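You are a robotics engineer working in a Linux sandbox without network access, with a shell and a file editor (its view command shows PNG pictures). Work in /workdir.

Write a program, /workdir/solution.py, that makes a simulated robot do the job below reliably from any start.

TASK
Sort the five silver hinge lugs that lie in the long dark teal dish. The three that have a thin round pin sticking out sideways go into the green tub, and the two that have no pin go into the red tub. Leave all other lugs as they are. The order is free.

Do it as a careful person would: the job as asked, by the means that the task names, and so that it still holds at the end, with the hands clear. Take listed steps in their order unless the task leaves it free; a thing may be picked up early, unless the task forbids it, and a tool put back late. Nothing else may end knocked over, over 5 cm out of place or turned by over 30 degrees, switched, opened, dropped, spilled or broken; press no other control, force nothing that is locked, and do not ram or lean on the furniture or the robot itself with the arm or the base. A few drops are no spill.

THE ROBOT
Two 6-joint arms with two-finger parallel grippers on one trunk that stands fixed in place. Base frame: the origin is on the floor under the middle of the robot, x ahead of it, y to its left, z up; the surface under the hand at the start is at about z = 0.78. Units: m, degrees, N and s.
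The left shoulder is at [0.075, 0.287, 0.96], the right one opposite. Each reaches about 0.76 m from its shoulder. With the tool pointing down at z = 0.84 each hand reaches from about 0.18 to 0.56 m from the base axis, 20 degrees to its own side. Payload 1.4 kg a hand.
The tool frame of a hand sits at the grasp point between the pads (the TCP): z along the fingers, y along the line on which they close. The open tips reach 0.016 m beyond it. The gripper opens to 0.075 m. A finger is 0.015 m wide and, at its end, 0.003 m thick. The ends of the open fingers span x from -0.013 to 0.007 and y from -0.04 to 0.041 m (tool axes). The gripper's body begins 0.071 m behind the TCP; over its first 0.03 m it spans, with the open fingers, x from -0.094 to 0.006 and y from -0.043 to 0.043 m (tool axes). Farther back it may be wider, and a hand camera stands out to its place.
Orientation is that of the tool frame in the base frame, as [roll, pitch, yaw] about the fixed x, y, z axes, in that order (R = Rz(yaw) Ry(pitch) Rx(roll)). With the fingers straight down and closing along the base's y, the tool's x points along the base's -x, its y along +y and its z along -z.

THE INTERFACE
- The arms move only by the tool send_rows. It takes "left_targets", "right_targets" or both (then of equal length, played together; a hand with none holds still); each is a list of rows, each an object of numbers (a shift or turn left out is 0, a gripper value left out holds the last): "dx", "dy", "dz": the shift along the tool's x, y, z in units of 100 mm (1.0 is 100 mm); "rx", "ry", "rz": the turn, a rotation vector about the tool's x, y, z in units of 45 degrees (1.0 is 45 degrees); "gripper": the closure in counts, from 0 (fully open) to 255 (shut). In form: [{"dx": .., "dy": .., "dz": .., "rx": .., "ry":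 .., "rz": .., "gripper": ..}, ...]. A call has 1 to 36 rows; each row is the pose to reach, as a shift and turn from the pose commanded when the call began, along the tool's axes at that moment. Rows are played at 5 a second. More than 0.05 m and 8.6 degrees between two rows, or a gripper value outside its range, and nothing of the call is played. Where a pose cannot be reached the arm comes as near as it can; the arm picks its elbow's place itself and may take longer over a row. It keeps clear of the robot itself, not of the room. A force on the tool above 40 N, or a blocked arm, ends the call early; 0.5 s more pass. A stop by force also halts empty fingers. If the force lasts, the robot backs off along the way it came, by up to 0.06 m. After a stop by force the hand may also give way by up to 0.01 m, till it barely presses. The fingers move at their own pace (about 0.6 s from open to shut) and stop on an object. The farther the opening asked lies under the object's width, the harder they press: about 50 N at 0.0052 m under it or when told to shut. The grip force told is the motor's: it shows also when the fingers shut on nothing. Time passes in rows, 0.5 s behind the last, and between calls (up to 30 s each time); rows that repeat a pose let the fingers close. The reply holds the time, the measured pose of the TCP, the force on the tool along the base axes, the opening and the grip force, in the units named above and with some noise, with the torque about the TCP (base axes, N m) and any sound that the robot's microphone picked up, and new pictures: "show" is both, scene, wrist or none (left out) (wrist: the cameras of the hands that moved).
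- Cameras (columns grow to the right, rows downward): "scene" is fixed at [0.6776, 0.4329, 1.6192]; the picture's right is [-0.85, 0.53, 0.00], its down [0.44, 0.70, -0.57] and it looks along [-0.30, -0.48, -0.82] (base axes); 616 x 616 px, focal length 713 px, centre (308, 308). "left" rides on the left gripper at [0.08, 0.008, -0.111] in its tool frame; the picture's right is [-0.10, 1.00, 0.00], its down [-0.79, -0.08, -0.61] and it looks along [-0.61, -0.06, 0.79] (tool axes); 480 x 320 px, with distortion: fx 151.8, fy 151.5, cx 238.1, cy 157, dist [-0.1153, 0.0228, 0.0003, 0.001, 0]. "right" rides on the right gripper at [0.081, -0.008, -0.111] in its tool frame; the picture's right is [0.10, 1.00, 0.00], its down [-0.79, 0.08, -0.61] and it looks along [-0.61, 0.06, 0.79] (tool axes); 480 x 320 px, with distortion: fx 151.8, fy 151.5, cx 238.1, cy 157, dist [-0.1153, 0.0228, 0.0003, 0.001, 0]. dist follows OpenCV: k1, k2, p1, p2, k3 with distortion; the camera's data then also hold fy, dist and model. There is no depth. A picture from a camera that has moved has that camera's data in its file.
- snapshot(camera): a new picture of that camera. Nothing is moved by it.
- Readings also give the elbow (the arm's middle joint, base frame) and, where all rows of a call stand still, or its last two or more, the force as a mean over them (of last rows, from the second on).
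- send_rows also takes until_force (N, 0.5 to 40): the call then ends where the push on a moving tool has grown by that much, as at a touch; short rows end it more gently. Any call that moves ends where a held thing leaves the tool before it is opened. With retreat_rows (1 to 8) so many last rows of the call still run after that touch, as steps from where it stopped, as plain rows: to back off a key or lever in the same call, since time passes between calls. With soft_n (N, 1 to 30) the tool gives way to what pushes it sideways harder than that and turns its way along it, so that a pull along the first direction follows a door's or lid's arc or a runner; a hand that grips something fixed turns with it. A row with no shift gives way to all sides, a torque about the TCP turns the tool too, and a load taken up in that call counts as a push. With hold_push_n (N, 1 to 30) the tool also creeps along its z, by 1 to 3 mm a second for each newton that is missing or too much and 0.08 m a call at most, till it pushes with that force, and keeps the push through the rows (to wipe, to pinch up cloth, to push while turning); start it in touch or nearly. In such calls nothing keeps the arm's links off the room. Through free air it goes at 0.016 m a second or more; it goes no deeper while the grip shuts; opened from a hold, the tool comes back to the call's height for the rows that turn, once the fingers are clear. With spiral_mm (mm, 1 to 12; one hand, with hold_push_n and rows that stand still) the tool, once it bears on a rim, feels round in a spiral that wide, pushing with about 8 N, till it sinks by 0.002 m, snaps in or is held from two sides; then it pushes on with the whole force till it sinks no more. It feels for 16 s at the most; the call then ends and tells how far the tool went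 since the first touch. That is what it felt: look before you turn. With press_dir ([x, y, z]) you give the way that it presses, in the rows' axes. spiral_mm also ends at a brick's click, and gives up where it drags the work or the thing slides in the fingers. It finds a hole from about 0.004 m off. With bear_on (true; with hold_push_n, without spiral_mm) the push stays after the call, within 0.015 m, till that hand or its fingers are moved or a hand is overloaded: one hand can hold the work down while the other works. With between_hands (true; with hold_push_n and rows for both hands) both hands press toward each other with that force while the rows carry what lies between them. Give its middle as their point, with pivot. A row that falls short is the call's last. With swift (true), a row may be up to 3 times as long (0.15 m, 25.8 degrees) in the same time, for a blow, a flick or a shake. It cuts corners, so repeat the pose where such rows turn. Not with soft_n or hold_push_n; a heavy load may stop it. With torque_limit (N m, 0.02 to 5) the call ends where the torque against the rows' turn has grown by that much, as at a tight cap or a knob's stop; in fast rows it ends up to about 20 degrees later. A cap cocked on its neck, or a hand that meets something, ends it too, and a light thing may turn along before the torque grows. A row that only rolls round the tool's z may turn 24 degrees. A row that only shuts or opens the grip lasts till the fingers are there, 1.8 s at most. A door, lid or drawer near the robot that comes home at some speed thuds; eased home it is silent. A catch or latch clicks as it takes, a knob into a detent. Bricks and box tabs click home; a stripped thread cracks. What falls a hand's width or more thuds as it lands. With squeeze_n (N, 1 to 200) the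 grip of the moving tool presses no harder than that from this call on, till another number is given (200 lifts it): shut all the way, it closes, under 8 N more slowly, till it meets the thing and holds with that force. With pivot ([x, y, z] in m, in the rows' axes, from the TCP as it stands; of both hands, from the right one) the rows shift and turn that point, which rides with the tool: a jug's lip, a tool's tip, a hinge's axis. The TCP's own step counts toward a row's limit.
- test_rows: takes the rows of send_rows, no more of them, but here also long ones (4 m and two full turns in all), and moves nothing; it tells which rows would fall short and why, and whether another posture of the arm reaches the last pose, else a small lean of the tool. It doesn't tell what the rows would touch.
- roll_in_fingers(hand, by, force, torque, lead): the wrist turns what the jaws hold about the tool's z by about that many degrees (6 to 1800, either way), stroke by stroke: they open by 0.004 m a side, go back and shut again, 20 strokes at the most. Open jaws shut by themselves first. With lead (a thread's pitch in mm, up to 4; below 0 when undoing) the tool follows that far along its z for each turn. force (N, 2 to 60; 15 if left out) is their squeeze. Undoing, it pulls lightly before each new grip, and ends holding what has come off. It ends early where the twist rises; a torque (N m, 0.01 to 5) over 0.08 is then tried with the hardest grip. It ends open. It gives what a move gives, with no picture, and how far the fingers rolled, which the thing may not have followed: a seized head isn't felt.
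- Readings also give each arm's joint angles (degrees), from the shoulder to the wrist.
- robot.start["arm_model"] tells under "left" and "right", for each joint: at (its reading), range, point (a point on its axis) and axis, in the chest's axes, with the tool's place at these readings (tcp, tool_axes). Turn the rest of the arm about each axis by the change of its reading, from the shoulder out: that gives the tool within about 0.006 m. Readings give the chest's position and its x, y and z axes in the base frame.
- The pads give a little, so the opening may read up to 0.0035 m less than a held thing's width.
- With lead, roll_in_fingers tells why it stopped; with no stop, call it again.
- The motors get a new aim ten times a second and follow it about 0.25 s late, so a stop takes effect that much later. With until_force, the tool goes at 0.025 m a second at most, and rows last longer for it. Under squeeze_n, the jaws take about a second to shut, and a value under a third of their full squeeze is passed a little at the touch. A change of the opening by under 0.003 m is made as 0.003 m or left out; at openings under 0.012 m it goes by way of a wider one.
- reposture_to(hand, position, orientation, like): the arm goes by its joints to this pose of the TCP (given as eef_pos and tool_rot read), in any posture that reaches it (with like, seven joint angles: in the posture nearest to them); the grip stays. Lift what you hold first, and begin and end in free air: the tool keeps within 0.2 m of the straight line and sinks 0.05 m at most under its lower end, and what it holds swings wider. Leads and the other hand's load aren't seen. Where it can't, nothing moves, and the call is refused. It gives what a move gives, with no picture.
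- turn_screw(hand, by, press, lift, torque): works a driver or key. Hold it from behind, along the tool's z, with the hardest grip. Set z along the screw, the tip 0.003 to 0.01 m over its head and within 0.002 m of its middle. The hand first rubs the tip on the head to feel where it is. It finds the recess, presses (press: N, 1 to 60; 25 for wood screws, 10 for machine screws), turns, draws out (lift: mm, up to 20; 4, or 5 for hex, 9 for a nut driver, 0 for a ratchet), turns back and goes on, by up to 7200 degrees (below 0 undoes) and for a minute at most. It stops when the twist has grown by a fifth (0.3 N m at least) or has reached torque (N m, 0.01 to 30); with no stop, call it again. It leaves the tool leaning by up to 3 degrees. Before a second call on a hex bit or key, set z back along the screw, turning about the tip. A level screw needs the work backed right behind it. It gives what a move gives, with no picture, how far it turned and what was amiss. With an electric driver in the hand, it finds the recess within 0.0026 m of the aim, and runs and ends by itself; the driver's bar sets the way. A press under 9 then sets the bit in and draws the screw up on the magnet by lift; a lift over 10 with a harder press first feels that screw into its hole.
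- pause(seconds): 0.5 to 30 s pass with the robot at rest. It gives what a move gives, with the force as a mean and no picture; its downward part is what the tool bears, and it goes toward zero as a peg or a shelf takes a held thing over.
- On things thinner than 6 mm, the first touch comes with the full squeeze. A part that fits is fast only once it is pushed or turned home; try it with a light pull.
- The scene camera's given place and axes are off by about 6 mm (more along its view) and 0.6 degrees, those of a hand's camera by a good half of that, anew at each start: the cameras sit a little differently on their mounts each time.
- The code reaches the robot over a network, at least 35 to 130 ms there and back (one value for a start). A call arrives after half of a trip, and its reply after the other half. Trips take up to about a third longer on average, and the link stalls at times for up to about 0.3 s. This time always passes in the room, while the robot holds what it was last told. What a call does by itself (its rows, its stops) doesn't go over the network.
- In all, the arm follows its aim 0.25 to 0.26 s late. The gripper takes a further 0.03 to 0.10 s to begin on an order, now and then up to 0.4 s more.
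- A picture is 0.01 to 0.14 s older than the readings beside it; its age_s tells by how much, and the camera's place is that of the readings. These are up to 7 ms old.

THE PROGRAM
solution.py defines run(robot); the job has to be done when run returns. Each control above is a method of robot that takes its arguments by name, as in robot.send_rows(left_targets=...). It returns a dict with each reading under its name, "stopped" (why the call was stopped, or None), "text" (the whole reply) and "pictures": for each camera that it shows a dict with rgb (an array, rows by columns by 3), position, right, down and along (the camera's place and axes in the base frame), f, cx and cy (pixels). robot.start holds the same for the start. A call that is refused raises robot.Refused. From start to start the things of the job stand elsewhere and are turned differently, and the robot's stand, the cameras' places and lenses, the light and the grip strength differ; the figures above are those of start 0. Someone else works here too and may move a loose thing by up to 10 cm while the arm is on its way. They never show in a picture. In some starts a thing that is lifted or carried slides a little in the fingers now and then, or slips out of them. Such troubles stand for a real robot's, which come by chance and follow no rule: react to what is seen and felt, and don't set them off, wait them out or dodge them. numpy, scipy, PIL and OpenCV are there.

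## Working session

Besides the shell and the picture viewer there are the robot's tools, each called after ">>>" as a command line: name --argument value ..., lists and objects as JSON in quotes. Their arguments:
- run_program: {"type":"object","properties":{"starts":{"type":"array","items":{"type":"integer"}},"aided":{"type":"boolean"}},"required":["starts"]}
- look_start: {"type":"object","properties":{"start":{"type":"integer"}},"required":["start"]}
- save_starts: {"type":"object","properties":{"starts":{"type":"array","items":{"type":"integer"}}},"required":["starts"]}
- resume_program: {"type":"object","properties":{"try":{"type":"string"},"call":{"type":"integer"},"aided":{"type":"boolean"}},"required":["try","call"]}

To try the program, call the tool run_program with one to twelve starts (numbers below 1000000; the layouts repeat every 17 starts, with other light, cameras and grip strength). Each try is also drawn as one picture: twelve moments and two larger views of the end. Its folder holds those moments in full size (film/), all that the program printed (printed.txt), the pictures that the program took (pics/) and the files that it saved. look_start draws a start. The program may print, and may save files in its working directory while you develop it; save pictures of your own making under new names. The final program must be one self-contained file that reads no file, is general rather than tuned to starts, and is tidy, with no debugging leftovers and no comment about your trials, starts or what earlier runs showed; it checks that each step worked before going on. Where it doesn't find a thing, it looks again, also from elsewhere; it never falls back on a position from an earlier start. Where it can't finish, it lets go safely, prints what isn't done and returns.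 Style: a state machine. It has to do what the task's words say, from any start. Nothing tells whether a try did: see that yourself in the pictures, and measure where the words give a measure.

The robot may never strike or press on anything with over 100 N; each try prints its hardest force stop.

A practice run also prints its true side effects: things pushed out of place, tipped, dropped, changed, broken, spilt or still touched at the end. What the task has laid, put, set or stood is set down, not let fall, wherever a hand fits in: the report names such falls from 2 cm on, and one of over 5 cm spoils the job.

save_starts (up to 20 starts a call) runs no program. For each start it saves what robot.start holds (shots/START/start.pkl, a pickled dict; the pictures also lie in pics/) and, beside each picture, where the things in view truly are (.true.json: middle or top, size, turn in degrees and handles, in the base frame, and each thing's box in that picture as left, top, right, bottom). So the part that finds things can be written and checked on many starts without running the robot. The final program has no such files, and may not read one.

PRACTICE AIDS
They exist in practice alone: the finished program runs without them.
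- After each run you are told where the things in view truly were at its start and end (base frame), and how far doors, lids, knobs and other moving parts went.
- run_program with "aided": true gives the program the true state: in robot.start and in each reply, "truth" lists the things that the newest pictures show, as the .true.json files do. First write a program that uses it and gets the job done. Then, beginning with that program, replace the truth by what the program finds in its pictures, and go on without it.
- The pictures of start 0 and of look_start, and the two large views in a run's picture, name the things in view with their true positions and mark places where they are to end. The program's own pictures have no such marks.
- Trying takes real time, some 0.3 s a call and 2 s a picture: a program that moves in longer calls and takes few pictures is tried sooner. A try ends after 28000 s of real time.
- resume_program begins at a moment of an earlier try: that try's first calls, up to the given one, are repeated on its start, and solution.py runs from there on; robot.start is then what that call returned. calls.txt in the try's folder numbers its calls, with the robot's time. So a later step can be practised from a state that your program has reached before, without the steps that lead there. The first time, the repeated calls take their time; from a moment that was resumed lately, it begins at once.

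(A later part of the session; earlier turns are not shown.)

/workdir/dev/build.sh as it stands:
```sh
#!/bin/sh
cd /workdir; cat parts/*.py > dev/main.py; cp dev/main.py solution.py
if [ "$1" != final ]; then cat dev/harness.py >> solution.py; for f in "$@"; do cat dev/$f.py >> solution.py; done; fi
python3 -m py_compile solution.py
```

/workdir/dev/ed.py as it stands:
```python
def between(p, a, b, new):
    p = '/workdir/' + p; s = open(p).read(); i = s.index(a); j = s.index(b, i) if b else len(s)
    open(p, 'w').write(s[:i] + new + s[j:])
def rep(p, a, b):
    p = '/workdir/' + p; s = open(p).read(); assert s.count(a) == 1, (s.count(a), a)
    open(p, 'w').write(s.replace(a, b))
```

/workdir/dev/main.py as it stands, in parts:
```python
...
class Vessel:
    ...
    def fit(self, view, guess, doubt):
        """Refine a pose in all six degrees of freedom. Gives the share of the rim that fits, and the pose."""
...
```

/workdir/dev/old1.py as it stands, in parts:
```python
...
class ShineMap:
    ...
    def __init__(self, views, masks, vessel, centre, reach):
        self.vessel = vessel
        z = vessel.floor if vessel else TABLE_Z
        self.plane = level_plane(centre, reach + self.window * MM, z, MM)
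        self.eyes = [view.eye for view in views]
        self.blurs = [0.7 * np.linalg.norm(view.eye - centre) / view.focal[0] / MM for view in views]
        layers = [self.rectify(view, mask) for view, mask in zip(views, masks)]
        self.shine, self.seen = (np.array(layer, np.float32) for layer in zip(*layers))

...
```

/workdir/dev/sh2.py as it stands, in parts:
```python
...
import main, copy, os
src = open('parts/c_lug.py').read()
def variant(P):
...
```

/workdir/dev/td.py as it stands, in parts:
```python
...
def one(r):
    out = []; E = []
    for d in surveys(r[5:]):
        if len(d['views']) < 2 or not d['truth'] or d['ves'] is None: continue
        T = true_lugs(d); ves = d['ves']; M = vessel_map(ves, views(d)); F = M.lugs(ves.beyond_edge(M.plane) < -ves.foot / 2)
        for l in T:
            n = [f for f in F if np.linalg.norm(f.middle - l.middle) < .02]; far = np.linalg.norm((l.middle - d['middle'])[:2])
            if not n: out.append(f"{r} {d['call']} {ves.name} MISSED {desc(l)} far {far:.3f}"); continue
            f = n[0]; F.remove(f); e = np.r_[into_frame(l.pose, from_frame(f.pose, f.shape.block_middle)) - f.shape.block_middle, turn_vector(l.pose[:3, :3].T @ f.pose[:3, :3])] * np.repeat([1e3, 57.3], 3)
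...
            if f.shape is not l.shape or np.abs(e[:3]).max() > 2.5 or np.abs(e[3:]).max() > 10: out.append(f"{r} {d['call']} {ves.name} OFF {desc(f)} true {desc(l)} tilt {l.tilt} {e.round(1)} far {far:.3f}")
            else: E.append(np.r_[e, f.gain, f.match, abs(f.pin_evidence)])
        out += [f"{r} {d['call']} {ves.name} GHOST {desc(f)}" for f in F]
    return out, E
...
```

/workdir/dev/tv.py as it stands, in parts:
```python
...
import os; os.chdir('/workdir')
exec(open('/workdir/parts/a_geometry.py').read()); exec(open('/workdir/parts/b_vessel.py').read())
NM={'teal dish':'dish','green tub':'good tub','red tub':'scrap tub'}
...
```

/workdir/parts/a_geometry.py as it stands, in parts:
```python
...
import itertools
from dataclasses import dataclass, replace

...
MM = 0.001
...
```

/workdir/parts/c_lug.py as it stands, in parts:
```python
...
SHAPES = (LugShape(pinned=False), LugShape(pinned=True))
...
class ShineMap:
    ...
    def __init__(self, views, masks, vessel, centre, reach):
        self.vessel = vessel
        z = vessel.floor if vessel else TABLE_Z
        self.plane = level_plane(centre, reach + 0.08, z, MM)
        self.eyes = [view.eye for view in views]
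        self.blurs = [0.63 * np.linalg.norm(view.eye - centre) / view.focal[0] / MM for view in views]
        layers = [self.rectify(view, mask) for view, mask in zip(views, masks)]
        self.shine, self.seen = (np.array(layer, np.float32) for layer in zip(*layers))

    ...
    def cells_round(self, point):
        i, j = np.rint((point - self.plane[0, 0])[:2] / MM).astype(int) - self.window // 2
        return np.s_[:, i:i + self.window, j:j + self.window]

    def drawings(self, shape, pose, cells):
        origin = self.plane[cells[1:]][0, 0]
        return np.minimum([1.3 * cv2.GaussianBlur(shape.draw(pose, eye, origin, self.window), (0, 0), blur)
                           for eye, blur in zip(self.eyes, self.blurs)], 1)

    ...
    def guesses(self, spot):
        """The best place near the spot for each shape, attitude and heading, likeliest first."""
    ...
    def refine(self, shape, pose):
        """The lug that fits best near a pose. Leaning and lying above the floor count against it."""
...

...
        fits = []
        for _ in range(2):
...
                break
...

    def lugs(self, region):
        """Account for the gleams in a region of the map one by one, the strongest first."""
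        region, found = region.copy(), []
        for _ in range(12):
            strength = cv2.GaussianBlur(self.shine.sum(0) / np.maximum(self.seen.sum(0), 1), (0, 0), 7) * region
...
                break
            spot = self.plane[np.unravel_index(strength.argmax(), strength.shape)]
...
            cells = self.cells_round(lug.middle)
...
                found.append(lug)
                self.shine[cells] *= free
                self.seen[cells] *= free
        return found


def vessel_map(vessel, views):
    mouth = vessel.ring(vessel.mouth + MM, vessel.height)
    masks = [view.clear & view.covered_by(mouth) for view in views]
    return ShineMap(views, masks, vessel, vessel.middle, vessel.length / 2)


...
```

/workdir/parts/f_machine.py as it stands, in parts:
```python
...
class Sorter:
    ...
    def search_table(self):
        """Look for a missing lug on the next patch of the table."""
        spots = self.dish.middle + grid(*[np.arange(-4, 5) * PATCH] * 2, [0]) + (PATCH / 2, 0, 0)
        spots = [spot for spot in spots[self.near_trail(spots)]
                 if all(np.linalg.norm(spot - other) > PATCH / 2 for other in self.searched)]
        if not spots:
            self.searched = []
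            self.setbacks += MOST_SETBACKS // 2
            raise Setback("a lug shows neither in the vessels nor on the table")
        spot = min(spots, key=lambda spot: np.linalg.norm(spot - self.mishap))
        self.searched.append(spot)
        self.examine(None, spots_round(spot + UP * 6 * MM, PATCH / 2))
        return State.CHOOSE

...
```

View /workdir/dev/z.png

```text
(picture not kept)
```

```bash
cd /workdir && export OMP_NUM_THREADS=1 OPENBLAS_NUM_THREADS=1; python3 - <<'E'
import sys; sys.path.insert(0,'/workdir/dev')
from ed import *
p='parts/c_lug.py'
between(p,'    def lugs(self','def vessel_map','''    def best_lug(self, spot):
        """The lug that best accounts for the gleam near a spot."""
        fits = []
        for _ in range(2):
            fits += [self.refine(*guess) for guess in self.guesses(spot)[:8]]
            best = max(fits, key=lambda fit: fit.gain)
            way = (best.middle - spot) * (1, 1, 0)
            if np.linalg.norm(way) < 5 * MM and best.match > 0.9:
                break
            spot = spot + way
        pair = {best.shape.pinned: best, not best.shape.pinned: self.refine(SHAPES[not best.shape.pinned], best.pose)}
        pin_evidence = pair[True].gain - pair[False].gain
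        return replace(pair[pin_evidence > 0], pin_evidence=pin_evidence)

    def lugs(self, region):
        """Account for the gleams in a region of the map one by one, the strongest first."""
        region, found = region.copy(), []
        for _ in range(12):
            strength = cv2.GaussianBlur(self.shine.sum(0) / np.maximum(self.seen.sum(0), 1), (0, 0), 7) * region
            if strength.max() < 0.08:
                break
            spot = self.plane[np.unravel_index(strength.argmax(), strength.shape)]
            lug = self.best_lug(spot)
            region &= np.linalg.norm(self.plane - spot, axis=2) > 10 * MM
            cells = self.cells_round(lug.middle)
            free = ~ndimage.maximum_filter(self.drawings(lug.shape, lug.pose, cells) > 0.2, (1, 5, 5))
            # On the table, a gleam among many others belongs to some other thing.
            alone = self.vessel or ((self.shine[cells] * free) ** 2).mean(0).sum() < lug.gain / 2
            if lug.gain > 25 and lug.match > 0.75 and alone:
                found.append(lug)
                self.shine[cells] *= free
                self.seen[cells] *= free
        return found


''')
rep(p,'reach + self.window * MM, z, MM)','reach + 0.08, z, MM)')
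rep('parts/a_geometry.py','import dataclass','import dataclass, replace')
rep('parts/f_machine.py','MOST_SETBACKS // 4','MOST_SETBACKS // 2')
E
dev/build.sh; sed -i 's/if f.shape is not l.shape or np.abs(e\[:3\]).max() > 2.5 or np.abs(e\[3:\]).max() > 10:/if far > .1: continue\n            if f.shape is not l.shape or np.abs(e[:3]).max() > 2.5 or np.abs(e[3:]).max() > 10:/' dev/td.py; time python3 dev/td.py '009*1[23]' | grep . | cut -c1-150
```

```text
runs/009_start12 39 green tub OFF P+11 [-57.8 -32.5   9.3] -171 up[1.  0.  0.1] g130 m0.94 true P+0 [-45.4 -31.2  10. ] 166 g0 m0.00 tilt 90 [  7.5   
runs/009_start12 92 green tub OFF P+10 [-57.8 -32.6   8.9] 179 up[1.  0.  0.1] g123 m0.95 true P+0 [-45.4 -31.2  10. ] 166 g0 m0.00 tilt 90 [  7.4   1
runs/009_start12 141 green tub OFF P+9 [-57.8 -32.3   9.1] -166 up[1.  0.  0.1] g126 m0.96 true P+0 [-45.4 -31.2  10. ] 166 g0 m0.00 tilt 90 [  7.5   
runs/009_start12 196 green tub OFF P+11 [-58.  -32.2   9.2] -166 up[1.  0.  0.1] g122 m0.95 true P+0 [-42.6 -23.1  10. ] -145 g0 m0.00 tilt 90 [ 12.4 
runs/009_start12 278 green tub OFF P+10 [-58.  -32.2   9.2] -149 up[ 1.  -0.   0.1] g126 m0.95 true P+0 [-42.6 -23.6  10. ] -148 g0 m0.00 tilt 90 [ 12
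runs/009_start12 327 green tub OFF P+10 [-58.  -32.3   9.1] -172 up[1.  0.  0.1] g122 m0.95 true P+0 [-42.6 -23.6  10. ] -148 g0 m0.00 tilt 90 [ 12.2 
runs/009_start13 402 red tub OFF n-22 [ 5.1 -3.   9.8] -91 up[ 0.  -1.   0.1] g203 m0.99 true n+0 [11.3 -2.7  1. ] -89 g0 m0.00 tilt 90 [  0.3  -0.8  
runs/009_start13 422 red tub OFF n-12 [ 5.5 -3.2  9.4] -91 up[ 0.  -1.   0.2] g207 m0.98 true n+0 [11.3 -2.7  1. ] -89 g0 m0.00 tilt 90 [  0.5  -0.4  
100
[[ -0.85  -0.7   -1.26  -5.47  -5.59  -5.29 114.28   0.88   2.33]
 [ -0.36  -0.43  -0.4   -1.49  -4.25  -3.88 160.68   0.94   7.74]
 [  0.25   0.99   0.18   1.55  -2.53  -2.02 255.54   0.97  12.99]
 [  1.17   1.61   0.78   4.11   1.49   0.54 290.41   0.98  22.6 ]
 [  1.28   1.83   1.44   5.02   2.1    1.63 296.68   0.99  27.67]]
real	7m48.348s
user	11m21.448s
sys	0m0.587s
```

>>> run_program --starts '[14,15,16,17,18,19,20,21,22,23,24,25]' --aided true

```text
start 14: the program ran to its end; ended at 346 s after 215 calls; force stops 0; side effects: none; picture: runs/010_start14/film.png
truly, at the start (base frame, m): hinge lug middle [0.385, 0.084, 0.792], turned -90.0 degrees; good tub middle [0.549, 0.118, 0.807], turned 108.0 degrees; hinge lug middle [0.385, 0.0, 0.792], turned -90.0 degrees; hinge lug middle [0.385, -0.084, 0.792], turned -90.0 degrees; pinless hinge lug middle [0.39, 0.042, 0.792], turned -90.0 degrees; scrap tub middle [0.546, -0.136, 0.807], turned -4.0 degrees; pinless hinge lug middle [0.39, -0.042, 0.792], turned -90.0 degrees; hinge lug middle [0.44, 0.487, 0.808], turned 80.0 degrees; hinge lug middle [0.438, 0.461, 0.808], turned 158.0 degrees; dark teal weighing dish middle [0.39, 0.0, 0.802], turned -90.0 degrees; mirrored hinge lug middle [0.398, 0.534, 0.788], turned -172.0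 degrees; hinge lug middle [0.444, 0.464, 0.802], turned 34.0 degrees; hinge lug middle [0.43, 0.477, 0.781], turned 114.0 degrees; hinge lug middle [0.439, 0.518, 0.8], turned 131.0 degrees; hinge lug middle [0.462, 0.463, 0.814], turned 107.0 degrees; hinge lug middle [0.429, 0.53, 0.793], turned -19.0 degrees
truly, at the end (base frame, m): hinge lug middle [0.539, 0.11, 0.792], turned -93.0 degrees; good tub middle [0.549, 0.118, 0.807], turned 108.0 degrees; hinge lug middle [0.541, 0.149, 0.792], turned -149.0 degrees; hinge lug middle [0.572, 0.093, 0.792], turned -90.0 degrees; pinless hinge lug middle [0.535, -0.144, 0.792], turned -161.0 degrees; scrap tub middle [0.546, -0.136, 0.807], turned -4.0 degrees; pinless hinge lug middle [0.504, -0.142, 0.792], turned -91.0 degrees; hinge lug middle [0.438, 0.461, 0.808], turned 158.0 degrees; hinge lug middle [0.444, 0.464, 0.802], turned 34.0 degrees; hinge lug middle [0.462, 0.463, 0.814], turned 107.0 degrees; hinge lug middle [0.44, 0.487, 0.808], turned 80.0 degrees; hinge lug middle [0.447, 0.453, 0.781], turned -154.0 degrees; hinge lug middle [0.43, 0.477, 0.781], turned 114.0 degrees; hinge lug middle [0.482, 0.437, 0.806], turned -125.0 degrees; hinge lug middle [0.482, 0.435, 0.796], turned 138.0 degrees; hinge lug middle [0.469, 0.451, 0.793], turned -81.0 degrees
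truly, parts that move: count key slides from 0 (shut) to 5 (open) mm: -0 at the start, -0 to -0 on the way, -0 at the end; reset key slides from 0 (shut) to 5 (open) mm: -0 at the start, -0 to -0 on the way, -0 at the end
                                                                                                                                                                                                                                                                                                                                                                                                                                                                                                                                                                                                                                                                                                                                                                                                                                                                                                                                                                                                                                                                                                                                                                                                                                                                                                                                                                                                                                                                                                                                                                                                                                                                                                                                                                                                                                                                                                                                                                                                                                                                                                                                                                                                                                                                 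                                                                                                                                                                                                 
END setbacks 0 [(True, 'green tub'), (True, 'green tub'), (False, 'red tub'), (False, 'red tub'), (True, 'green tub')] 685s real

start 15: the program ran to its end; ended at 327 s after 219 calls; force stops 0; side effects: none; picture: runs/010_start15/film.png
truly, at the start (base frame, m): hinge lug middle [0.385, 0.084, 0.792], turned -90.0 degrees; good tub middle [0.549, 0.174, 0.807], turned -110.0 degrees; hinge lug middle [0.385, 0.0, 0.792], turned -90.0 degrees; hinge lug middle [0.385, -0.084, 0.792], turned -90.0 degrees; pinless hinge lug middle [0.39, 0.042, 0.792], turned -90.0 degrees; scrap tub middle [0.551, -0.13, 0.807], turned -106.0 degrees; pinless hinge lug middle [0.39, -0.042, 0.792], turned -90.0 degrees; dark teal weighing dish middle [0.39, 0.0, 0.802], turned -90.0 degrees; hinge lug middle [0.438, 0.461, 0.808], turned 158.0 degrees; hinge lug middle [0.482, 0.435, 0.796], turned 138.0 degrees; hinge lug middle [0.482, 0.437, 0.806], turned -125.0 degrees; hinge lug middle [0.462, 0.463, 0.814], turned 107.0 degrees; hinge lug middle [0.444, 0.464, 0.802], turned 34.0 degrees; hinge lug middle [0.447, 0.453, 0.781], turned -154.0 degrees; hinge lug middle [0.469, 0.451, 0.793], turned -81.0 degrees; hinge lug middle [0.43, 0.476, 0.781], turned 114.0 degrees
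truly, at the end (base frame, m): hinge lug middle [0.537, 0.157, 0.792], turned -93.0 degrees; good tub middle [0.549, 0.174, 0.807], turned -110.0 degrees; hinge lug middle [0.561, 0.196, 0.792], turned -92.0 degrees; hinge lug middle [0.562, 0.16, 0.792], turned -86.0 degrees; pinless hinge lug middle [0.539, -0.148, 0.792], turned -91.0 degrees; scrap tub middle [0.551, -0.13, 0.807], turned -106.0 degrees; pinless hinge lug middle [0.561, -0.116, 0.792], turned -162.0 degrees; hinge lug middle [0.482, 0.437, 0.806], turned -125.0 degrees; hinge lug middle [0.482, 0.435, 0.796], turned 138.0 degrees; hinge lug middle [0.496, 0.443, 0.795], turned 113.0 degrees; hinge lug middle [0.5, 0.479, 0.803], turned 103.0 degrees; hinge lug middle [0.522, 0.435, 0.786], turned -73.0 degrees; hinge lug middle [0.521, 0.463, 0.797], turned -88.0 degrees; hinge lug middle [0.531, 0.439, 0.783], turned 46.0 degrees; hinge lug middle [0.543, 0.433, 0.788], turned -173.0 degrees; hinge lug middle [0.543, 0.461, 0.797], turned -68.0 degrees
truly, parts that move: count key slides from 0 (shut) to 5 (open) mm: -0 at the start, -0 to -0 on the way, -0 at the end; reset key slides from 0 (shut) to 5 (open) mm: -0 at the start, -0 to -0 on the way, -0 at the end
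                                                                                                                                                                                                                                                                                                                                                                                                                                                                                                                                                                                                                                                                                                                                                                                                                                                                                                                                                                                                                                                                                                                                                                                                                                                                                                                                                                                                                                                                                                                                                                                                                                                                                                                                                                                                                                                                                                                                                                                                                                                                                                                                                                                                                                                                                                                                                                                                                                                                  
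END setbacks 0 [(True, 'green tub'), (False, 'red tub'), (True, 'green tub'), (True, 'green tub'), (False, 'red tub')] 598s real

start 16: the program ran to its end; ended at 336 s after 214 calls; force stops 0; side effects: none; picture: runs/010_start16/film.png
truly, at the start (base frame, m): hinge lug middle [0.385, 0.084, 0.792], turned -90.0 degrees; good tub middle [0.556, 0.126, 0.807], turned 70.0 degrees; hinge lug middle [0.385, 0.0, 0.792], turned -90.0 degrees; hinge lug middle [0.385, -0.084, 0.792], turned -90.0 degrees; pinless hinge lug middle [0.39, 0.042, 0.792], turned -90.0 degrees; scrap tub middle [0.516, -0.162, 0.807], turned 93.0 degrees; pinless hinge lug middle [0.39, -0.042, 0.792], turned -90.0 degrees; dark teal weighing dish middle [0.39, 0.0, 0.802], turned -90.0 degrees; hinge lug middle [0.438, 0.461, 0.808], turned 158.0 degrees
truly, at the end (base frame, m): hinge lug middle [0.558, 0.116, 0.792], turned -94.0 degrees; good tub middle [0.556, 0.126, 0.807], turned 70.0 degrees; hinge lug middle [0.535, 0.127, 0.792], turned -110.0 degrees; hinge lug middle [0.559, 0.152, 0.792], turned -90.0 degrees; pinless hinge lug middle [0.511, -0.161, 0.792], turned -90.0 degrees; scrap tub middle [0.516, -0.162, 0.807], turned 93.0 degrees; pinless hinge lug middle [0.52, -0.195, 0.792], turned -134.0 degrees; hinge lug middle [0.438, 0.461, 0.808], turned 158.0 degrees; hinge lug middle [0.444, 0.464, 0.802], turned 34.0 degrees; hinge lug middle [0.462, 0.463, 0.814], turned 107.0 degrees; hinge lug middle [0.447, 0.453, 0.781], turned -154.0 degrees; hinge lug middle [0.482, 0.437, 0.806], turned -125.0 degrees; hinge lug middle [0.482, 0.435, 0.796], turned 138.0 degrees; hinge lug middle [0.469, 0.451, 0.793], turned -81.0 degrees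; hinge lug middle [0.496, 0.443, 0.795], turned 113.0 degrees; hinge lug middle [0.5, 0.479, 0.803], turned 103.0 degrees
truly, parts that move: reset key slides from 0 (shut) to 5 (open) mm: -0 at the start, -0 to -0 on the way, -0 at the end; count key slides from 0 (shut) to 5 (open) mm: -0 at the start, -0 to -0 on the way, -0 at the end
                                                                                                                                                                                                                                                                                                                                                                                                                                                                                                                                                                                                                                                                                                                                                                                                                                                                                                                                                                                                                                                                                                                                                                                                                                                                                                                                                                                                                                                                                                                                                                                                                                                                                                                                                                                                                                                                                                                                                                                                                                                                                                                                      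                                                                                                                                                                                                                                                                                                                            
END setbacks 0 [(True, 'green tub'), (False, 'red tub'), (True, 'green tub'), (False, 'red tub'), (True, 'green tub')] 616s real

start 17: the program ran to its end; ended at 321 s after 210 calls; force stops 0; side effects: none; picture: runs/010_start17/film.png
truly, at the start (base frame, m): hinge lug middle [0.385, 0.084, 0.792], turned -90.0 degrees; good tub middle [0.563, 0.168, 0.807], turned 178.0 degrees; hinge lug middle [0.385, 0.0, 0.792], turned -90.0 degrees; hinge lug middle [0.385, -0.084, 0.792], turned -90.0 degrees; pinless hinge lug middle [0.39, 0.042, 0.792], turned -90.0 degrees; scrap tub middle [0.581, -0.136, 0.807], turned -103.0 degrees; pinless hinge lug middle [0.39, -0.042, 0.792], turned -90.0 degrees; dark teal weighing dish middle [0.39, 0.0, 0.802], turned -90.0 degrees; hinge lug middle [0.441, 0.487, 0.808], turned 80.0 degrees; hinge lug middle [0.438, 0.461, 0.808], turned 158.0 degrees; mirrored hinge lug middle [0.398, 0.534, 0.788], turned -172.0 degrees; hinge lug middle [0.444, 0.464, 0.802], turned 34.0 degrees; hinge lug middle [0.43, 0.476, 0.781], turned 114.0 degrees; hinge lug middle [0.439, 0.518, 0.8], turned 131.0 degrees; hinge lug middle [0.429, 0.53, 0.793], turned -19.0 degrees; hinge lug middle [0.462, 0.463, 0.814], turned 107.0 degrees
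truly, at the end (base frame, m): hinge lug middle [0.555, 0.161, 0.792], turned -94.0 degrees; good tub middle [0.563, 0.168, 0.807], turned 178.0 degrees; hinge lug middle [0.591, 0.157, 0.792], turned -90.0 degrees; hinge lug middle [0.535, 0.16, 0.792], turned -85.0 degrees; pinless hinge lug middle [0.568, -0.167, 0.792], turned -91.0 degrees; scrap tub middle [0.581, -0.136, 0.807], turned -103.0 degrees; pinless hinge lug middle [0.587, -0.136, 0.792], turned -90.0 degrees; hinge lug middle [0.438, 0.461, 0.808], turned 158.0 degrees; hinge lug middle [0.444, 0.464, 0.802], turned 34.0 degrees; hinge lug middle [0.462, 0.463, 0.814], turned 107.0 degrees; hinge lug middle [0.447, 0.453, 0.781], turned -154.0 degrees; hinge lug middle [0.441, 0.487, 0.808], turned 80.0 degrees; hinge lug middle [0.43, 0.476, 0.781], turned 114.0 degrees; hinge lug middle [0.482, 0.437, 0.806], turned -125.0 degrees; hinge lug middle [0.482, 0.435, 0.796], turned 138.0 degrees; hinge lug middle [0.469, 0.451, 0.793], turned -81.0 degrees
truly, parts that move: count key slides from 0 (shut) to 5 (open) mm: -0 at the start, -0 to -0 on the way, -0 at the end; reset key slides from 0 (shut) to 5 (open) mm: -0 at the start, -0 to -0 on the way, -0 at the end
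                                                                                                                                                                                                                                                                                                                                                                                                                                                                                                                                                                                                                                                                                                                                                                                                                                                                                                                                                                                                                                                                                                                                                                                                                                                                                                                                                                                                                                                                                                                                                                                                                                                                                                                                                                                                                                                                                                                                                                                                                                                                                                                                                                                                                                                                                                                                                                                                                                                                  
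END setbacks 0 [(True, 'green tub'), (False, 'red tub'), (True, 'green tub'), (False, 'red tub'), (True, 'green tub')] 660s real

start 18: the program ran to its end; ended at 477 s after 291 calls; force stops 0; side effects: none; picture: runs/010_start18/film.png
truly, at the start (base frame, m): hinge lug middle [0.385, 0.084, 0.792], turned -90.0 degrees; good tub middle [0.538, 0.099, 0.807], turned -173.0 degrees; hinge lug middle [0.385, 0.0, 0.792], turned -90.0 degrees; hinge lug middle [0.385, -0.084, 0.792], turned -90.0 degrees; pinless hinge lug middle [0.39, 0.042, 0.792], turned -90.0 degrees; scrap tub middle [0.563, -0.151, 0.807], turned -96.0 degrees; pinless hinge lug middle [0.39, -0.042, 0.792], turned -90.0 degrees; hinge lug middle [0.441, 0.487, 0.808], turned 80.0 degrees; hinge lug middle [0.438, 0.461, 0.808], turned 158.0 degrees; mirrored hinge lug middle [0.398, 0.534, 0.788], turned -172.0 degrees; hinge lug middle [0.444, 0.464, 0.802], turned 34.0 degrees; hinge lug middle [0.43, 0.476, 0.781], turned 114.0 degrees; dark teal weighing dish middle [0.39, 0.0, 0.802], turned -90.0 degrees; hinge lug middle [0.462, 0.463, 0.814], turned 107.0 degrees; hinge lug middle [0.439, 0.518, 0.8], turned 131.0 degrees; hinge lug middle [0.462, 0.495, 0.803], turned 97.0 degrees
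truly, at the end (base frame, m): hinge lug middle [0.534, 0.093, 0.792], turned -74.0 degrees; good tub middle [0.538, 0.099, 0.807], turned -173.0 degrees; hinge lug middle [0.509, 0.086, 0.792], turned -89.0 degrees; hinge lug middle [0.572, 0.084, 0.792], turned -91.0 degrees; pinless hinge lug middle [0.569, -0.161, 0.792], turned -87.0 degrees; scrap tub middle [0.563, -0.151, 0.807], turned -96.0 degrees; pinless hinge lug middle [0.562, -0.125, 0.792], turned -93.0 degrees; hinge lug middle [0.438, 0.461, 0.808], turned 158.0 degrees; hinge lug middle [0.444, 0.464, 0.802], turned 34.0 degrees; hinge lug middle [0.462, 0.463, 0.814], turned 107.0 degrees; hinge lug middle [0.447, 0.453, 0.781], turned -154.0 degrees; hinge lug middle [0.441, 0.487, 0.808], turned 80.0 degrees; hinge lug middle [0.43, 0.476, 0.781], turned 114.0 degrees; hinge lug middle [0.482, 0.437, 0.806], turned -125.0 degrees; hinge lug middle [0.482, 0.435, 0.796], turned 138.0 degrees; hinge lug middle [0.469, 0.451, 0.793], turned -81.0 degrees
truly, parts that move: count key slides from 0 (shut) to 5 (open) mm: -0 at the start, -0 to -0 on the way, -0 at the end; reset key slides from 0 (shut) to 5 (open) mm: -0 at the start, -0 to -0 on the way, -0 at the end; seven key slides from 0 (shut) to 2 (open) mm: -0 at the start, -0 to -0 on the way, -0 at the end; eight key slides from 0 (shut) to 2 (open) mm: -0 at the start, -0 to -0 on the way, -0 at the end; nine key slides from 0 (shut) to 2 (open) mm: -0 at the start, -0 to -0 on the way, -0 at the end; four key slides from 0 (shut) to 2 (open) mm: -0 at the start, -0 to -0 on the way, -0 at the end; power key slides from 0 (shut) to 2 (open) mm: -0 at the start, -0 to -0 on the way, -0 at the end; tare key slides from 0 (shut) to 2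 (open) mm: -0 at the start, -0 to -0 on the way, -0 at the end
                                                                                                                                                                                                                                                                                                                                                                                                                                                                                                                                                                                                                                                                                                                                                                                                                                                                                                                                                                                                                                                                                                                                                                                                                                                                                                                                                                                                                                                                                                                                                                                                                                                                                                                                                                                                                                                                                                                                                                                                                                                                                                                                                                                                                                                                                                                                                                                                                                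                                  
END setbacks 3 [(True, 'green tub'), (False, 'red tub'), (True, 'green tub'), (True, 'green tub'), (False, 'red tub')] 875s real

start 19: the program ran to its end; ended at 416 s after 215 calls; force stops 0; side effects: none; picture: runs/010_start19/film.png
truly, at the start (base frame, m): hinge lug middle [0.435, 0.084, 0.792], turned -90.0 degrees; good tub middle [0.6, 0.132, 0.807], turned -178.0 degrees; hinge lug middle [0.435, 0.0, 0.792], turned -90.0 degrees; hinge lug middle [0.435, -0.084, 0.792], turned -90.0 degrees; pinless hinge lug middle [0.44, 0.042, 0.792], turned -90.0 degrees; scrap tub middle [0.614, -0.058, 0.807], turned -78.0 degrees; pinless hinge lug middle [0.44, -0.042, 0.792], turned -90.0 degrees; dark teal weighing dish middle [0.44, 0.0, 0.802], turned -90.0 degrees; hinge lug middle [0.488, 0.461, 0.808], turned 158.0 degrees; hinge lug middle [0.494, 0.464, 0.802], turned 34.0 degrees; hinge lug middle [0.532, 0.435, 0.796], turned 138.0 degrees; hinge lug middle [0.512, 0.463, 0.814], turned 107.0 degrees; hinge lug middle [0.497, 0.453, 0.781], turned -154.0 degrees; hinge lug middle [0.532, 0.437, 0.806], turned -125.0 degrees; hinge lug middle [0.519, 0.451, 0.793], turned -81.0 degrees; hinge lug middle [0.48, 0.476, 0.781], turned 114.0 degrees
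truly, at the end (base frame, m): hinge lug middle [0.591, 0.123, 0.792], turned -96.0 degrees; good tub middle [0.6, 0.132, 0.807], turned -178.0 degrees; hinge lug middle [0.627, 0.124, 0.792], turned -89.0 degrees; hinge lug middle [0.569, 0.122, 0.792], turned -87.0 degrees; pinless hinge lug middle [0.63, -0.09, 0.792], turned -66.0 degrees; scrap tub middle [0.614, -0.059, 0.807], turned -78.0 degrees; pinless hinge lug middle [0.623, -0.055, 0.792], turned -93.0 degrees; hinge lug middle [0.488, 0.461, 0.808], turned 158.0 degrees; hinge lug middle [0.494, 0.464, 0.802], turned 34.0 degrees; hinge lug middle [0.491, 0.487, 0.808], turned 80.0 degrees; hinge lug middle [0.48, 0.476, 0.781], turned 114.0 degrees; hinge lug middle [0.497, 0.453, 0.781], turned -154.0 degrees; hinge lug middle [0.512, 0.463, 0.814], turned 107.0 degrees; hinge lug middle [0.532, 0.437, 0.806], turned -125.0 degrees; hinge lug middle [0.519, 0.451, 0.793], turned -81.0 degrees; hinge lug middle [0.512, 0.495, 0.803], turned 97.0 degrees
truly, parts that move: reset key slides from 0 (shut) to 5 (open) mm: -0 at the start, -0 to -0 on the way, -0 at the end; count key slides from 0 (shut) to 5 (open) mm: -0 at the start, -0 to -0 on the way, -0 at the end
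                                                                                                                                                                                                                                                                                                                                                                                                                                                                                                                                                                                                                                                                                                                                                                                                                                                                                                                                                                                                                                                                                                                                                                                                                                                                                                                                                                                                                                                                                                                                                                                                                                                                                                                                                                                                                                                                                                                                                                                                                                                                                                                                                                                                                                                                                                                                                                                                                                                                  
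END setbacks 0 [(True, 'green tub'), (False, 'red tub'), (False, 'red tub'), (True, 'green tub'), (True, 'green tub')] 809s real

start 20: the program ran to its end; ended at 324 s after 219 calls; force stops 0; side effects: none; picture: runs/010_start20/film.png
truly, at the start (base frame, m): hinge lug middle [0.385, 0.084, 0.792], turned -90.0 degrees; good tub middle [0.544, 0.143, 0.807], turned -69.0 degrees; hinge lug middle [0.385, 0.0, 0.792], turned -90.0 degrees; hinge lug middle [0.385, -0.084, 0.792], turned -90.0 degrees; pinless hinge lug middle [0.39, 0.042, 0.792], turned -90.0 degrees; scrap tub middle [0.565, -0.168, 0.807], turned -93.0 degrees; pinless hinge lug middle [0.39, -0.042, 0.792], turned -90.0 degrees; dark teal weighing dish middle [0.39, 0.0, 0.802], turned -90.0 degrees; hinge lug middle [0.438, 0.461, 0.808], turned 158.0 degrees; hinge lug middle [0.482, 0.435, 0.796], turned 138.0 degrees; hinge lug middle [0.482, 0.437, 0.806], turned -125.0 degrees; hinge lug middle [0.462, 0.463, 0.814], turned 107.0 degrees; hinge lug middle [0.444, 0.464, 0.802], turned 34.0 degrees; hinge lug middle [0.447, 0.453, 0.781], turned -154.0 degrees; hinge lug middle [0.469, 0.451, 0.793], turned -81.0 degrees; hinge lug middle [0.441, 0.487, 0.808], turned 80.0 degrees
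truly, at the end (base frame, m): hinge lug middle [0.534, 0.142, 0.792], turned -91.0 degrees; good tub middle [0.544, 0.143, 0.807], turned -69.0 degrees; hinge lug middle [0.556, 0.117, 0.792], turned -128.0 degrees; hinge lug middle [0.534, 0.176, 0.792], turned -166.0 degrees; pinless hinge lug middle [0.57, -0.177, 0.792], turned -87.0 degrees; scrap tub middle [0.565, -0.168, 0.807], turned -93.0 degrees; pinless hinge lug middle [0.547, -0.14, 0.792], turned -166.0 degrees; hinge lug middle [0.438, 0.461, 0.808], turned 158.0 degrees; hinge lug middle [0.444, 0.464, 0.802], turned 34.0 degrees; hinge lug middle [0.462, 0.463, 0.814], turned 107.0 degrees; hinge lug middle [0.441, 0.487, 0.808], turned 80.0 degrees; hinge lug middle [0.447, 0.453, 0.781], turned -154.0 degrees; hinge lug middle [0.482, 0.437, 0.806], turned -125.0 degrees; hinge lug middle [0.482, 0.435, 0.796], turned 138.0 degrees; hinge lug middle [0.469, 0.451, 0.793], turned -81.0 degrees; hinge lug middle [0.462, 0.495, 0.803], turned 97.0 degrees
truly, parts that move: count key slides from 0 (shut) to 5 (open) mm: -0 at the start, -0 to -0 on the way, -0 at the end; reset key slides from 0 (shut) to 5 (open) mm: -0 at the start, -0 to -0 on the way, -0 at the end
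                                                                                                                                                                                                                                                                                                                                                                                                                                                                                                                                                                                                                                                                                                                                                                                                                                                                                                                                                                                                                                                                                                                                                                                                                                                                                                                                                                                                                                                                                                                                                                                                                                                                                                                                                                                                                                                                                                                                                                                                                                                                                                                                                                                                                                                                                                                                                                                                                                                                  
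END setbacks 0 [(True, 'green tub'), (False, 'red tub'), (True, 'green tub'), (True, 'green tub'), (False, 'red tub')] 634s real

start 21: the program ran to its end; ended at 344 s after 220 calls; force stops 0; side effects: none; picture: runs/010_start21/film.png
truly, at the start (base frame, m): hinge lug middle [0.385, 0.134, 0.792], turned -90.0 degrees; good tub middle [0.55, 0.197, 0.807], turned 23.0 degrees; hinge lug middle [0.385, 0.05, 0.792], turned -90.0 degrees; hinge lug middle [0.385, -0.034, 0.792], turned -90.0 degrees; pinless hinge lug middle [0.39, 0.092, 0.792], turned -90.0 degrees; scrap tub middle [0.574, -0.033, 0.807], turned -95.0 degrees; pinless hinge lug middle [0.39, 0.008, 0.792], turned -90.0 degrees; dark teal weighing dish middle [0.39, 0.05, 0.802], turned -90.0 degrees; hinge lug middle [0.438, 0.511, 0.808], turned 158.0 degrees; hinge lug middle [0.482, 0.485, 0.796], turned 138.0 degrees; hinge lug middle [0.444, 0.514, 0.802], turned 34.0 degrees; hinge lug middle [0.462, 0.513, 0.814], turned 107.0 degrees; hinge lug middle [0.482, 0.487, 0.806], turned -125.0 degrees; hinge lug middle [0.447, 0.503, 0.781], turned -154.0 degrees; hinge lug middle [0.469, 0.501, 0.793], turned -81.0 degrees; hinge lug middle [0.43, 0.526, 0.781], turned 114.0 degrees
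truly, at the end (base frame, m): hinge lug middle [0.542, 0.188, 0.792], turned -94.0 degrees; good tub middle [0.55, 0.197, 0.807], turned 23.0 degrees; hinge lug middle [0.571, 0.21, 0.792], turned -63.0 degrees; hinge lug middle [0.522, 0.186, 0.792], turned -63.0 degrees; pinless hinge lug middle [0.576, -0.044, 0.792], turned -154.0 degrees; scrap tub middle [0.574, -0.033, 0.807], turned -95.0 degrees; pinless hinge lug middle [0.596, -0.007, 0.792], turned -100.0 degrees; hinge lug middle [0.482, 0.485, 0.796], turned 138.0 degrees; hinge lug middle [0.496, 0.493, 0.795], turned 113.0 degrees; dark teal weighing dish middle [0.39, 0.05, 0.802], turned -90.0 degrees; hinge lug middle [0.522, 0.485, 0.786], turned -73.0 degrees; hinge lug middle [0.531, 0.489, 0.783], turned 46.0 degrees; hinge lug middle [0.543, 0.483, 0.788], turned -173.0 degrees; hinge lug middle [0.533, 0.515, 0.788], turned -9.0 degrees; hinge lug middle [0.544, 0.511, 0.797], turned -68.0 degrees; hinge lug middle [0.546, 0.5, 0.794], turned 41.0 degrees
truly, parts that move: count key slides from 0 (shut) to 5 (open) mm: -0 at the start, -0 to -0 on the way, -0 at the end; reset key slides from 0 (shut) to 5 (open) mm: -0 at the start, -0 to -0 on the way, -0 at the end
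                                                                                                                                                                                                                                                                                                                                                                                                                                                                                                                                                                                                                                                                                                                                                                                                                                                                                                                                                                                                                                                                                                                                                                                                                                                                                                                                                                                                                                                                                                                                                                                                                                                                                                                                                                                                                                                                                                                                                                                                                                                                                                                                                                                                                                                                                                                                                                                                                                                                  
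END setbacks 0 [(False, 'red tub'), (True, 'green tub'), (True, 'green tub'), (False, 'red tub'), (True, 'green tub')] 674s real

start 22: the program ran to its end; ended at 377 s after 210 calls; force stops 0; side effects: none; picture: runs/010_start22/film.png
truly, at the start (base frame, m): hinge lug middle [0.435, 0.134, 0.792], turned -90.0 degrees; good tub middle [0.598, 0.245, 0.807], turned -169.0 degrees; hinge lug middle [0.435, 0.05, 0.792], turned -90.0 degrees; hinge lug middle [0.435, -0.034, 0.792], turned -90.0 degrees; pinless hinge lug middle [0.44, 0.092, 0.792], turned -90.0 degrees; scrap tub middle [0.61, -0.1, 0.807], turned 16.0 degrees; pinless hinge lug middle [0.44, 0.008, 0.792], turned -90.0 degrees; dark teal weighing dish middle [0.44, 0.05, 0.802], turned -90.0 degrees; reset key middle [0.748, -0.098, 0.826], slid to -0.0 (shut 0.0, open 0.005); count key middle [0.748, -0.066, 0.826], slid to -0.0 (shut 0.0, open 0.005); tub tally counter middle [0.76, -0.08, 0.801], turned -90.0 degrees
truly, at the end (base frame, m): hinge lug middle [0.565, 0.242, 0.792], turned -93.0 degrees; good tub middle [0.598, 0.245, 0.807], turned -169.0 degrees; hinge lug middle [0.602, 0.237, 0.792], turned -90.0 degrees; hinge lug middle [0.635, 0.257, 0.792], turned -75.0 degrees; pinless hinge lug middle [0.608, -0.112, 0.792], turned -90.0 degrees; scrap tub middle [0.61, -0.1, 0.807], turned 16.0 degrees; pinless hinge lug middle [0.582, -0.105, 0.792], turned -68.0 degrees; hinge lug middle [0.488, 0.511, 0.808], turned 158.0 degrees; hinge lug middle [0.494, 0.514, 0.802], turned 34.0 degrees; hinge lug middle [0.497, 0.503, 0.781], turned -154.0 degrees; hinge lug middle [0.512, 0.513, 0.814], turned 107.0 degrees; hinge lug middle [0.49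, 0.537, 0.808], turned 80.0 degrees; hinge lug middle [0.48, 0.527, 0.781], turned 114.0 degrees; hinge lug middle [0.532, 0.487, 0.806], turned -125.0 degrees; hinge lug middle [0.532, 0.485, 0.796], turned 138.0 degrees; hinge lug middle [0.519, 0.501, 0.793], turned -81.0 degrees
truly, parts that move: reset key slides from 0 (shut) to 5 (open) mm: -0 at the start, -0 to -0 on the way, -0 at the end; count key slides from 0 (shut) to 5 (open) mm: -0 at the start, -0 to -0 on the way, -0 at the end
                                                                                                                                                                                                                                                                                                                                                                                                                                                                                                                                                                                                                                                                                                                                                                                                                                                                                                                                                                                                                                                                                                                                                                                                                                                                                                                                                                                                                                                                                                                                                                                                                                                                                                                                                                                                                                                                                                                                                                    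                                                                                                                                                                                                                                                                                                                                                                                                                                                                                              
END setbacks 0 [(True, 'green tub'), (False, 'red tub'), (False, 'red tub'), (True, 'green tub'), (True, 'green tub')] 747s real

start 23: the program ran to its end; ended at 517 s after 271 calls; force stops 0; side effects: none; picture: runs/010_start23/film.png
truly, at the start (base frame, m): hinge lug middle [0.335, 0.084, 0.792], turned -90.0 degrees; good tub middle [0.502, 0.123, 0.807], turned 9.0 degrees; hinge lug middle [0.335, 0.0, 0.792], turned -90.0 degrees; hinge lug middle [0.335, -0.084, 0.792], turned -90.0 degrees; pinless hinge lug middle [0.34, 0.042, 0.792], turned -90.0 degrees; scrap tub middle [0.512, -0.139, 0.807], turned -9.0 degrees; pinless hinge lug middle [0.34, -0.042, 0.792], turned -90.0 degrees; dark teal weighing dish middle [0.34, 0.0, 0.802], turned -90.0 degrees; reset key middle [0.648, -0.148, 0.826], slid to -0.0 (shut 0.0, open 0.005); count key middle [0.648, -0.116, 0.826], slid to -0.0 (shut 0.0, open 0.005); tub tally counter middle [0.66, -0.13, 0.801], turned -90.0 degrees; hinge lug middle [0.432, 0.435, 0.796], turned 138.0 degrees
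truly, at the end (base frame, m): hinge lug middle [0.491, 0.113, 0.792], turned -94.0 degrees; good tub middle [0.502, 0.123, 0.807], turned 9.0 degrees; hinge lug middle [0.529, 0.13, 0.792], turned -73.0 degrees; hinge lug middle [0.47, 0.11, 0.792], turned -73.0 degrees; pinless hinge lug middle [0.484, -0.143, 0.792], turned -91.0 degrees; scrap tub middle [0.512, -0.139, 0.807], turned -9.0 degrees; pinless hinge lug middle [0.505, -0.146, 0.792], turned -92.0 degrees; hinge lug middle [0.432, 0.437, 0.806], turned -125.0 degrees; hinge lug middle [0.432, 0.435, 0.796], turned 138.0 degrees; hinge lug middle [0.446, 0.443, 0.795], turned 113.0 degrees; hinge lug middle [0.472, 0.435, 0.786], turned -73.0 degrees; hinge lug middle [0.45, 0.479, 0.803], turned 103.0 degrees; hinge lug middle [0.445, 0.457, 0.788], turned -101.0 degrees; hinge lug middle [0.481, 0.439, 0.783], turned 46.0 degrees; hinge lug middle [0.471, 0.463, 0.797], turned -88.0 degrees; hinge lug middle [0.473, 0.46, 0.79], turned -20.0 degrees
truly, parts that move: reset key slides from 0 (shut) to 5 (open) mm: -0 at the start, -0 to -0 on the way, -0 at the end; count key slides from 0 (shut) to 5 (open) mm: -0 at the start, -0 to -0 on the way, -0 at the end
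                                                                                                                                                                                                                                                                                                                                                                                                                                                                                                                                                                                                                                                                                                                                                                                                                                                                                                                                                                                                                                                                                                                                                                                                                                                                                                                                                                                                                                                                                                                                                                                                                                                                                                                                                                                                                                                                                                                                                                                                                                                                                                                                                                                                                                                                                                                                                                                                                                                                  
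END setbacks 1 [(True, 'green tub'), (True, 'green tub'), (False, 'red tub'), (False, 'red tub'), (True, 'green tub')] 975s real

start 24: the program ran to its end; ended at 459 s after 269 calls; force stops 0; side effects: none; picture: runs/010_start24/film.png
truly, at the start (base frame, m): hinge lug middle [0.335, 0.134, 0.792], turned -90.0 degrees; good tub middle [0.498, 0.187, 0.807], turned 28.0 degrees; hinge lug middle [0.335, 0.05, 0.792], turned -90.0 degrees; hinge lug middle [0.335, -0.034, 0.792], turned -90.0 degrees; pinless hinge lug middle [0.34, 0.092, 0.792], turned -90.0 degrees; scrap tub middle [0.51, -0.049, 0.807], turned 93.0 degrees; pinless hinge lug middle [0.34, 0.008, 0.792], turned -90.0 degrees; dark teal weighing dish middle [0.34, 0.05, 0.802], turned -90.0 degrees; reset key middle [0.648, -0.098, 0.826], slid to -0.0 (shut 0.0, open 0.005); count key middle [0.648, -0.066, 0.826], slid to -0.0 (shut 0.0, open 0.005); tub tally counter middle [0.66, -0.08, 0.801], turned -90.0 degrees; hinge lug middle [0.432, 0.485, 0.796], turned 138.0 degrees; hinge lug middle [0.432, 0.487, 0.806], turned -125.0 degrees; hinge lug middle [0.388, 0.511, 0.808], turned 158.0 degrees; hinge lug middle [0.412, 0.513, 0.814], turned 107.0 degrees; hinge lug middle [0.394, 0.514, 0.802], turned 34.0 degrees
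truly, at the end (base frame, m): hinge lug middle [0.493, 0.175, 0.792], turned -94.0 degrees; good tub middle [0.498, 0.187, 0.807], turned 28.0 degrees; hinge lug middle [0.466, 0.173, 0.792], turned -67.0 degrees; hinge lug middle [0.526, 0.193, 0.792], turned -68.0 degrees; pinless hinge lug middle [0.506, -0.047, 0.792], turned -87.0 degrees; scrap tub middle [0.51, -0.049, 0.807], turned 93.0 degrees; pinless hinge lug middle [0.51, -0.08, 0.792], turned -3.0 degrees; hinge lug middle [0.388, 0.511, 0.808], turned 158.0 degrees; hinge lug middle [0.412, 0.513, 0.814], turned 107.0 degrees; hinge lug middle [0.394, 0.514, 0.802], turned 34.0 degrees; hinge lug middle [0.432, 0.487, 0.806], turned -125.0 degrees; hinge lug middle [0.397, 0.503, 0.781], turned -154.0 degrees; hinge lug middle [0.432, 0.485, 0.796], turned 138.0 degrees; hinge lug middle [0.39, 0.537, 0.808], turned 80.0 degrees; hinge lug middle [0.419, 0.501, 0.793], turned -81.0 degrees; hinge lug middle [0.432, 0.494, 0.785], turned -127.0 degrees
truly, parts that move: reset key slides from 0 (shut) to 5 (open) mm: -0 at the start, -0 to -0 on the way, -0 at the end; count key slides from 0 (shut) to 5 (open) mm: -0 at the start, -0 to -0 on the way, -0 at the end
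                                                                                                                                                                                                                                                                                                                                                                                                                                                                                                                                                                                                                                                                                                                                                                                                                                                                                                                                                                                                                                                                                                                                                                                                                                                                                                                                                                                                                                                                                                                                                                                                                                                                                                                                                                                                                                                                                                                                                                                                                                                                                                                                                                                                                                                                                                                                                                                                                                                                  
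END setbacks 1 [(True, 'green tub'), (False, 'red tub'), (True, 'green tub'), (True, 'green tub'), (False, 'red tub')] 887s real

start 25: the program ran to its end; ended at 330 s after 212 calls; force stops 0; side effects: none; picture: runs/010_start25/film.png
truly, at the start (base frame, m): hinge lug middle [0.385, 0.084, 0.792], turned -90.0 degrees; good tub middle [0.552, 0.147, 0.807], turned -94.0 degrees; hinge lug middle [0.385, 0.0, 0.792], turned -90.0 degrees; hinge lug middle [0.385, -0.084, 0.792], turned -90.0 degrees; pinless hinge lug middle [0.39, 0.042, 0.792], turned -90.0 degrees; scrap tub middle [0.547, -0.162, 0.807], turned 97.0 degrees; pinless hinge lug middle [0.39, -0.042, 0.792], turned -90.0 degrees; dark teal weighing dish middle [0.39, 0.0, 0.802], turned -90.0 degrees
truly, at the end (base frame, m): hinge lug middle [0.546, 0.131, 0.792], turned -95.0 degrees; good tub middle [0.552, 0.147, 0.807], turned -94.0 degrees; hinge lug middle [0.561, 0.176, 0.792], turned -68.0 degrees; hinge lug middle [0.534, 0.166, 0.792], turned -89.0 degrees; pinless hinge lug middle [0.541, -0.159, 0.792], turned -90.0 degrees; scrap tub middle [0.547, -0.162, 0.807], turned 97.0 degrees; pinless hinge lug middle [0.552, -0.192, 0.792], turned 175.0 degrees; hinge lug middle [0.438, 0.461, 0.808], turned 158.0 degrees; hinge lug middle [0.444, 0.464, 0.802], turned 34.0 degrees; hinge lug middle [0.462, 0.463, 0.814], turned 107.0 degrees; hinge lug middle [0.447, 0.453, 0.781], turned -154.0 degrees; hinge lug middle [0.43, 0.476, 0.781], turned 114.0 degrees; hinge lug middle [0.482, 0.437, 0.806], turned -125.0 degrees; hinge lug middle [0.482, 0.435, 0.796], turned 138.0 degrees; hinge lug middle [0.469, 0.451, 0.793], turned -81.0 degrees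; hinge lug middle [0.462, 0.495, 0.803], turned 97.0 degrees
truly, parts that move: count key slides from 0 (shut) to 5 (open) mm: -0 at the start, -0 to -0 on the way, -0 at the end; reset key slides from 0 (shut) to 5 (open) mm: -0 at the start, -0 to -0 on the way, -0 at the end
                                                                                                                                                                                                                                                                                                                                                                                                                                                                                                                                                                                                                                                                                                                                                                                                                                                                                                                                                                                                                                                                                                                                                                                                                                                                                                                                                                                                                                                                                                                                                                                                                                                                                                                                                                                                                                                                                                                                                                                                                                                                                                                                                                                                   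                                                                                                                                                                                                                                                               
END setbacks 0 [(True, 'green tub'), (False, 'red tub'), (False, 'red tub'), (True, 'green tub'), (True, 'green tub')] 597s real
```

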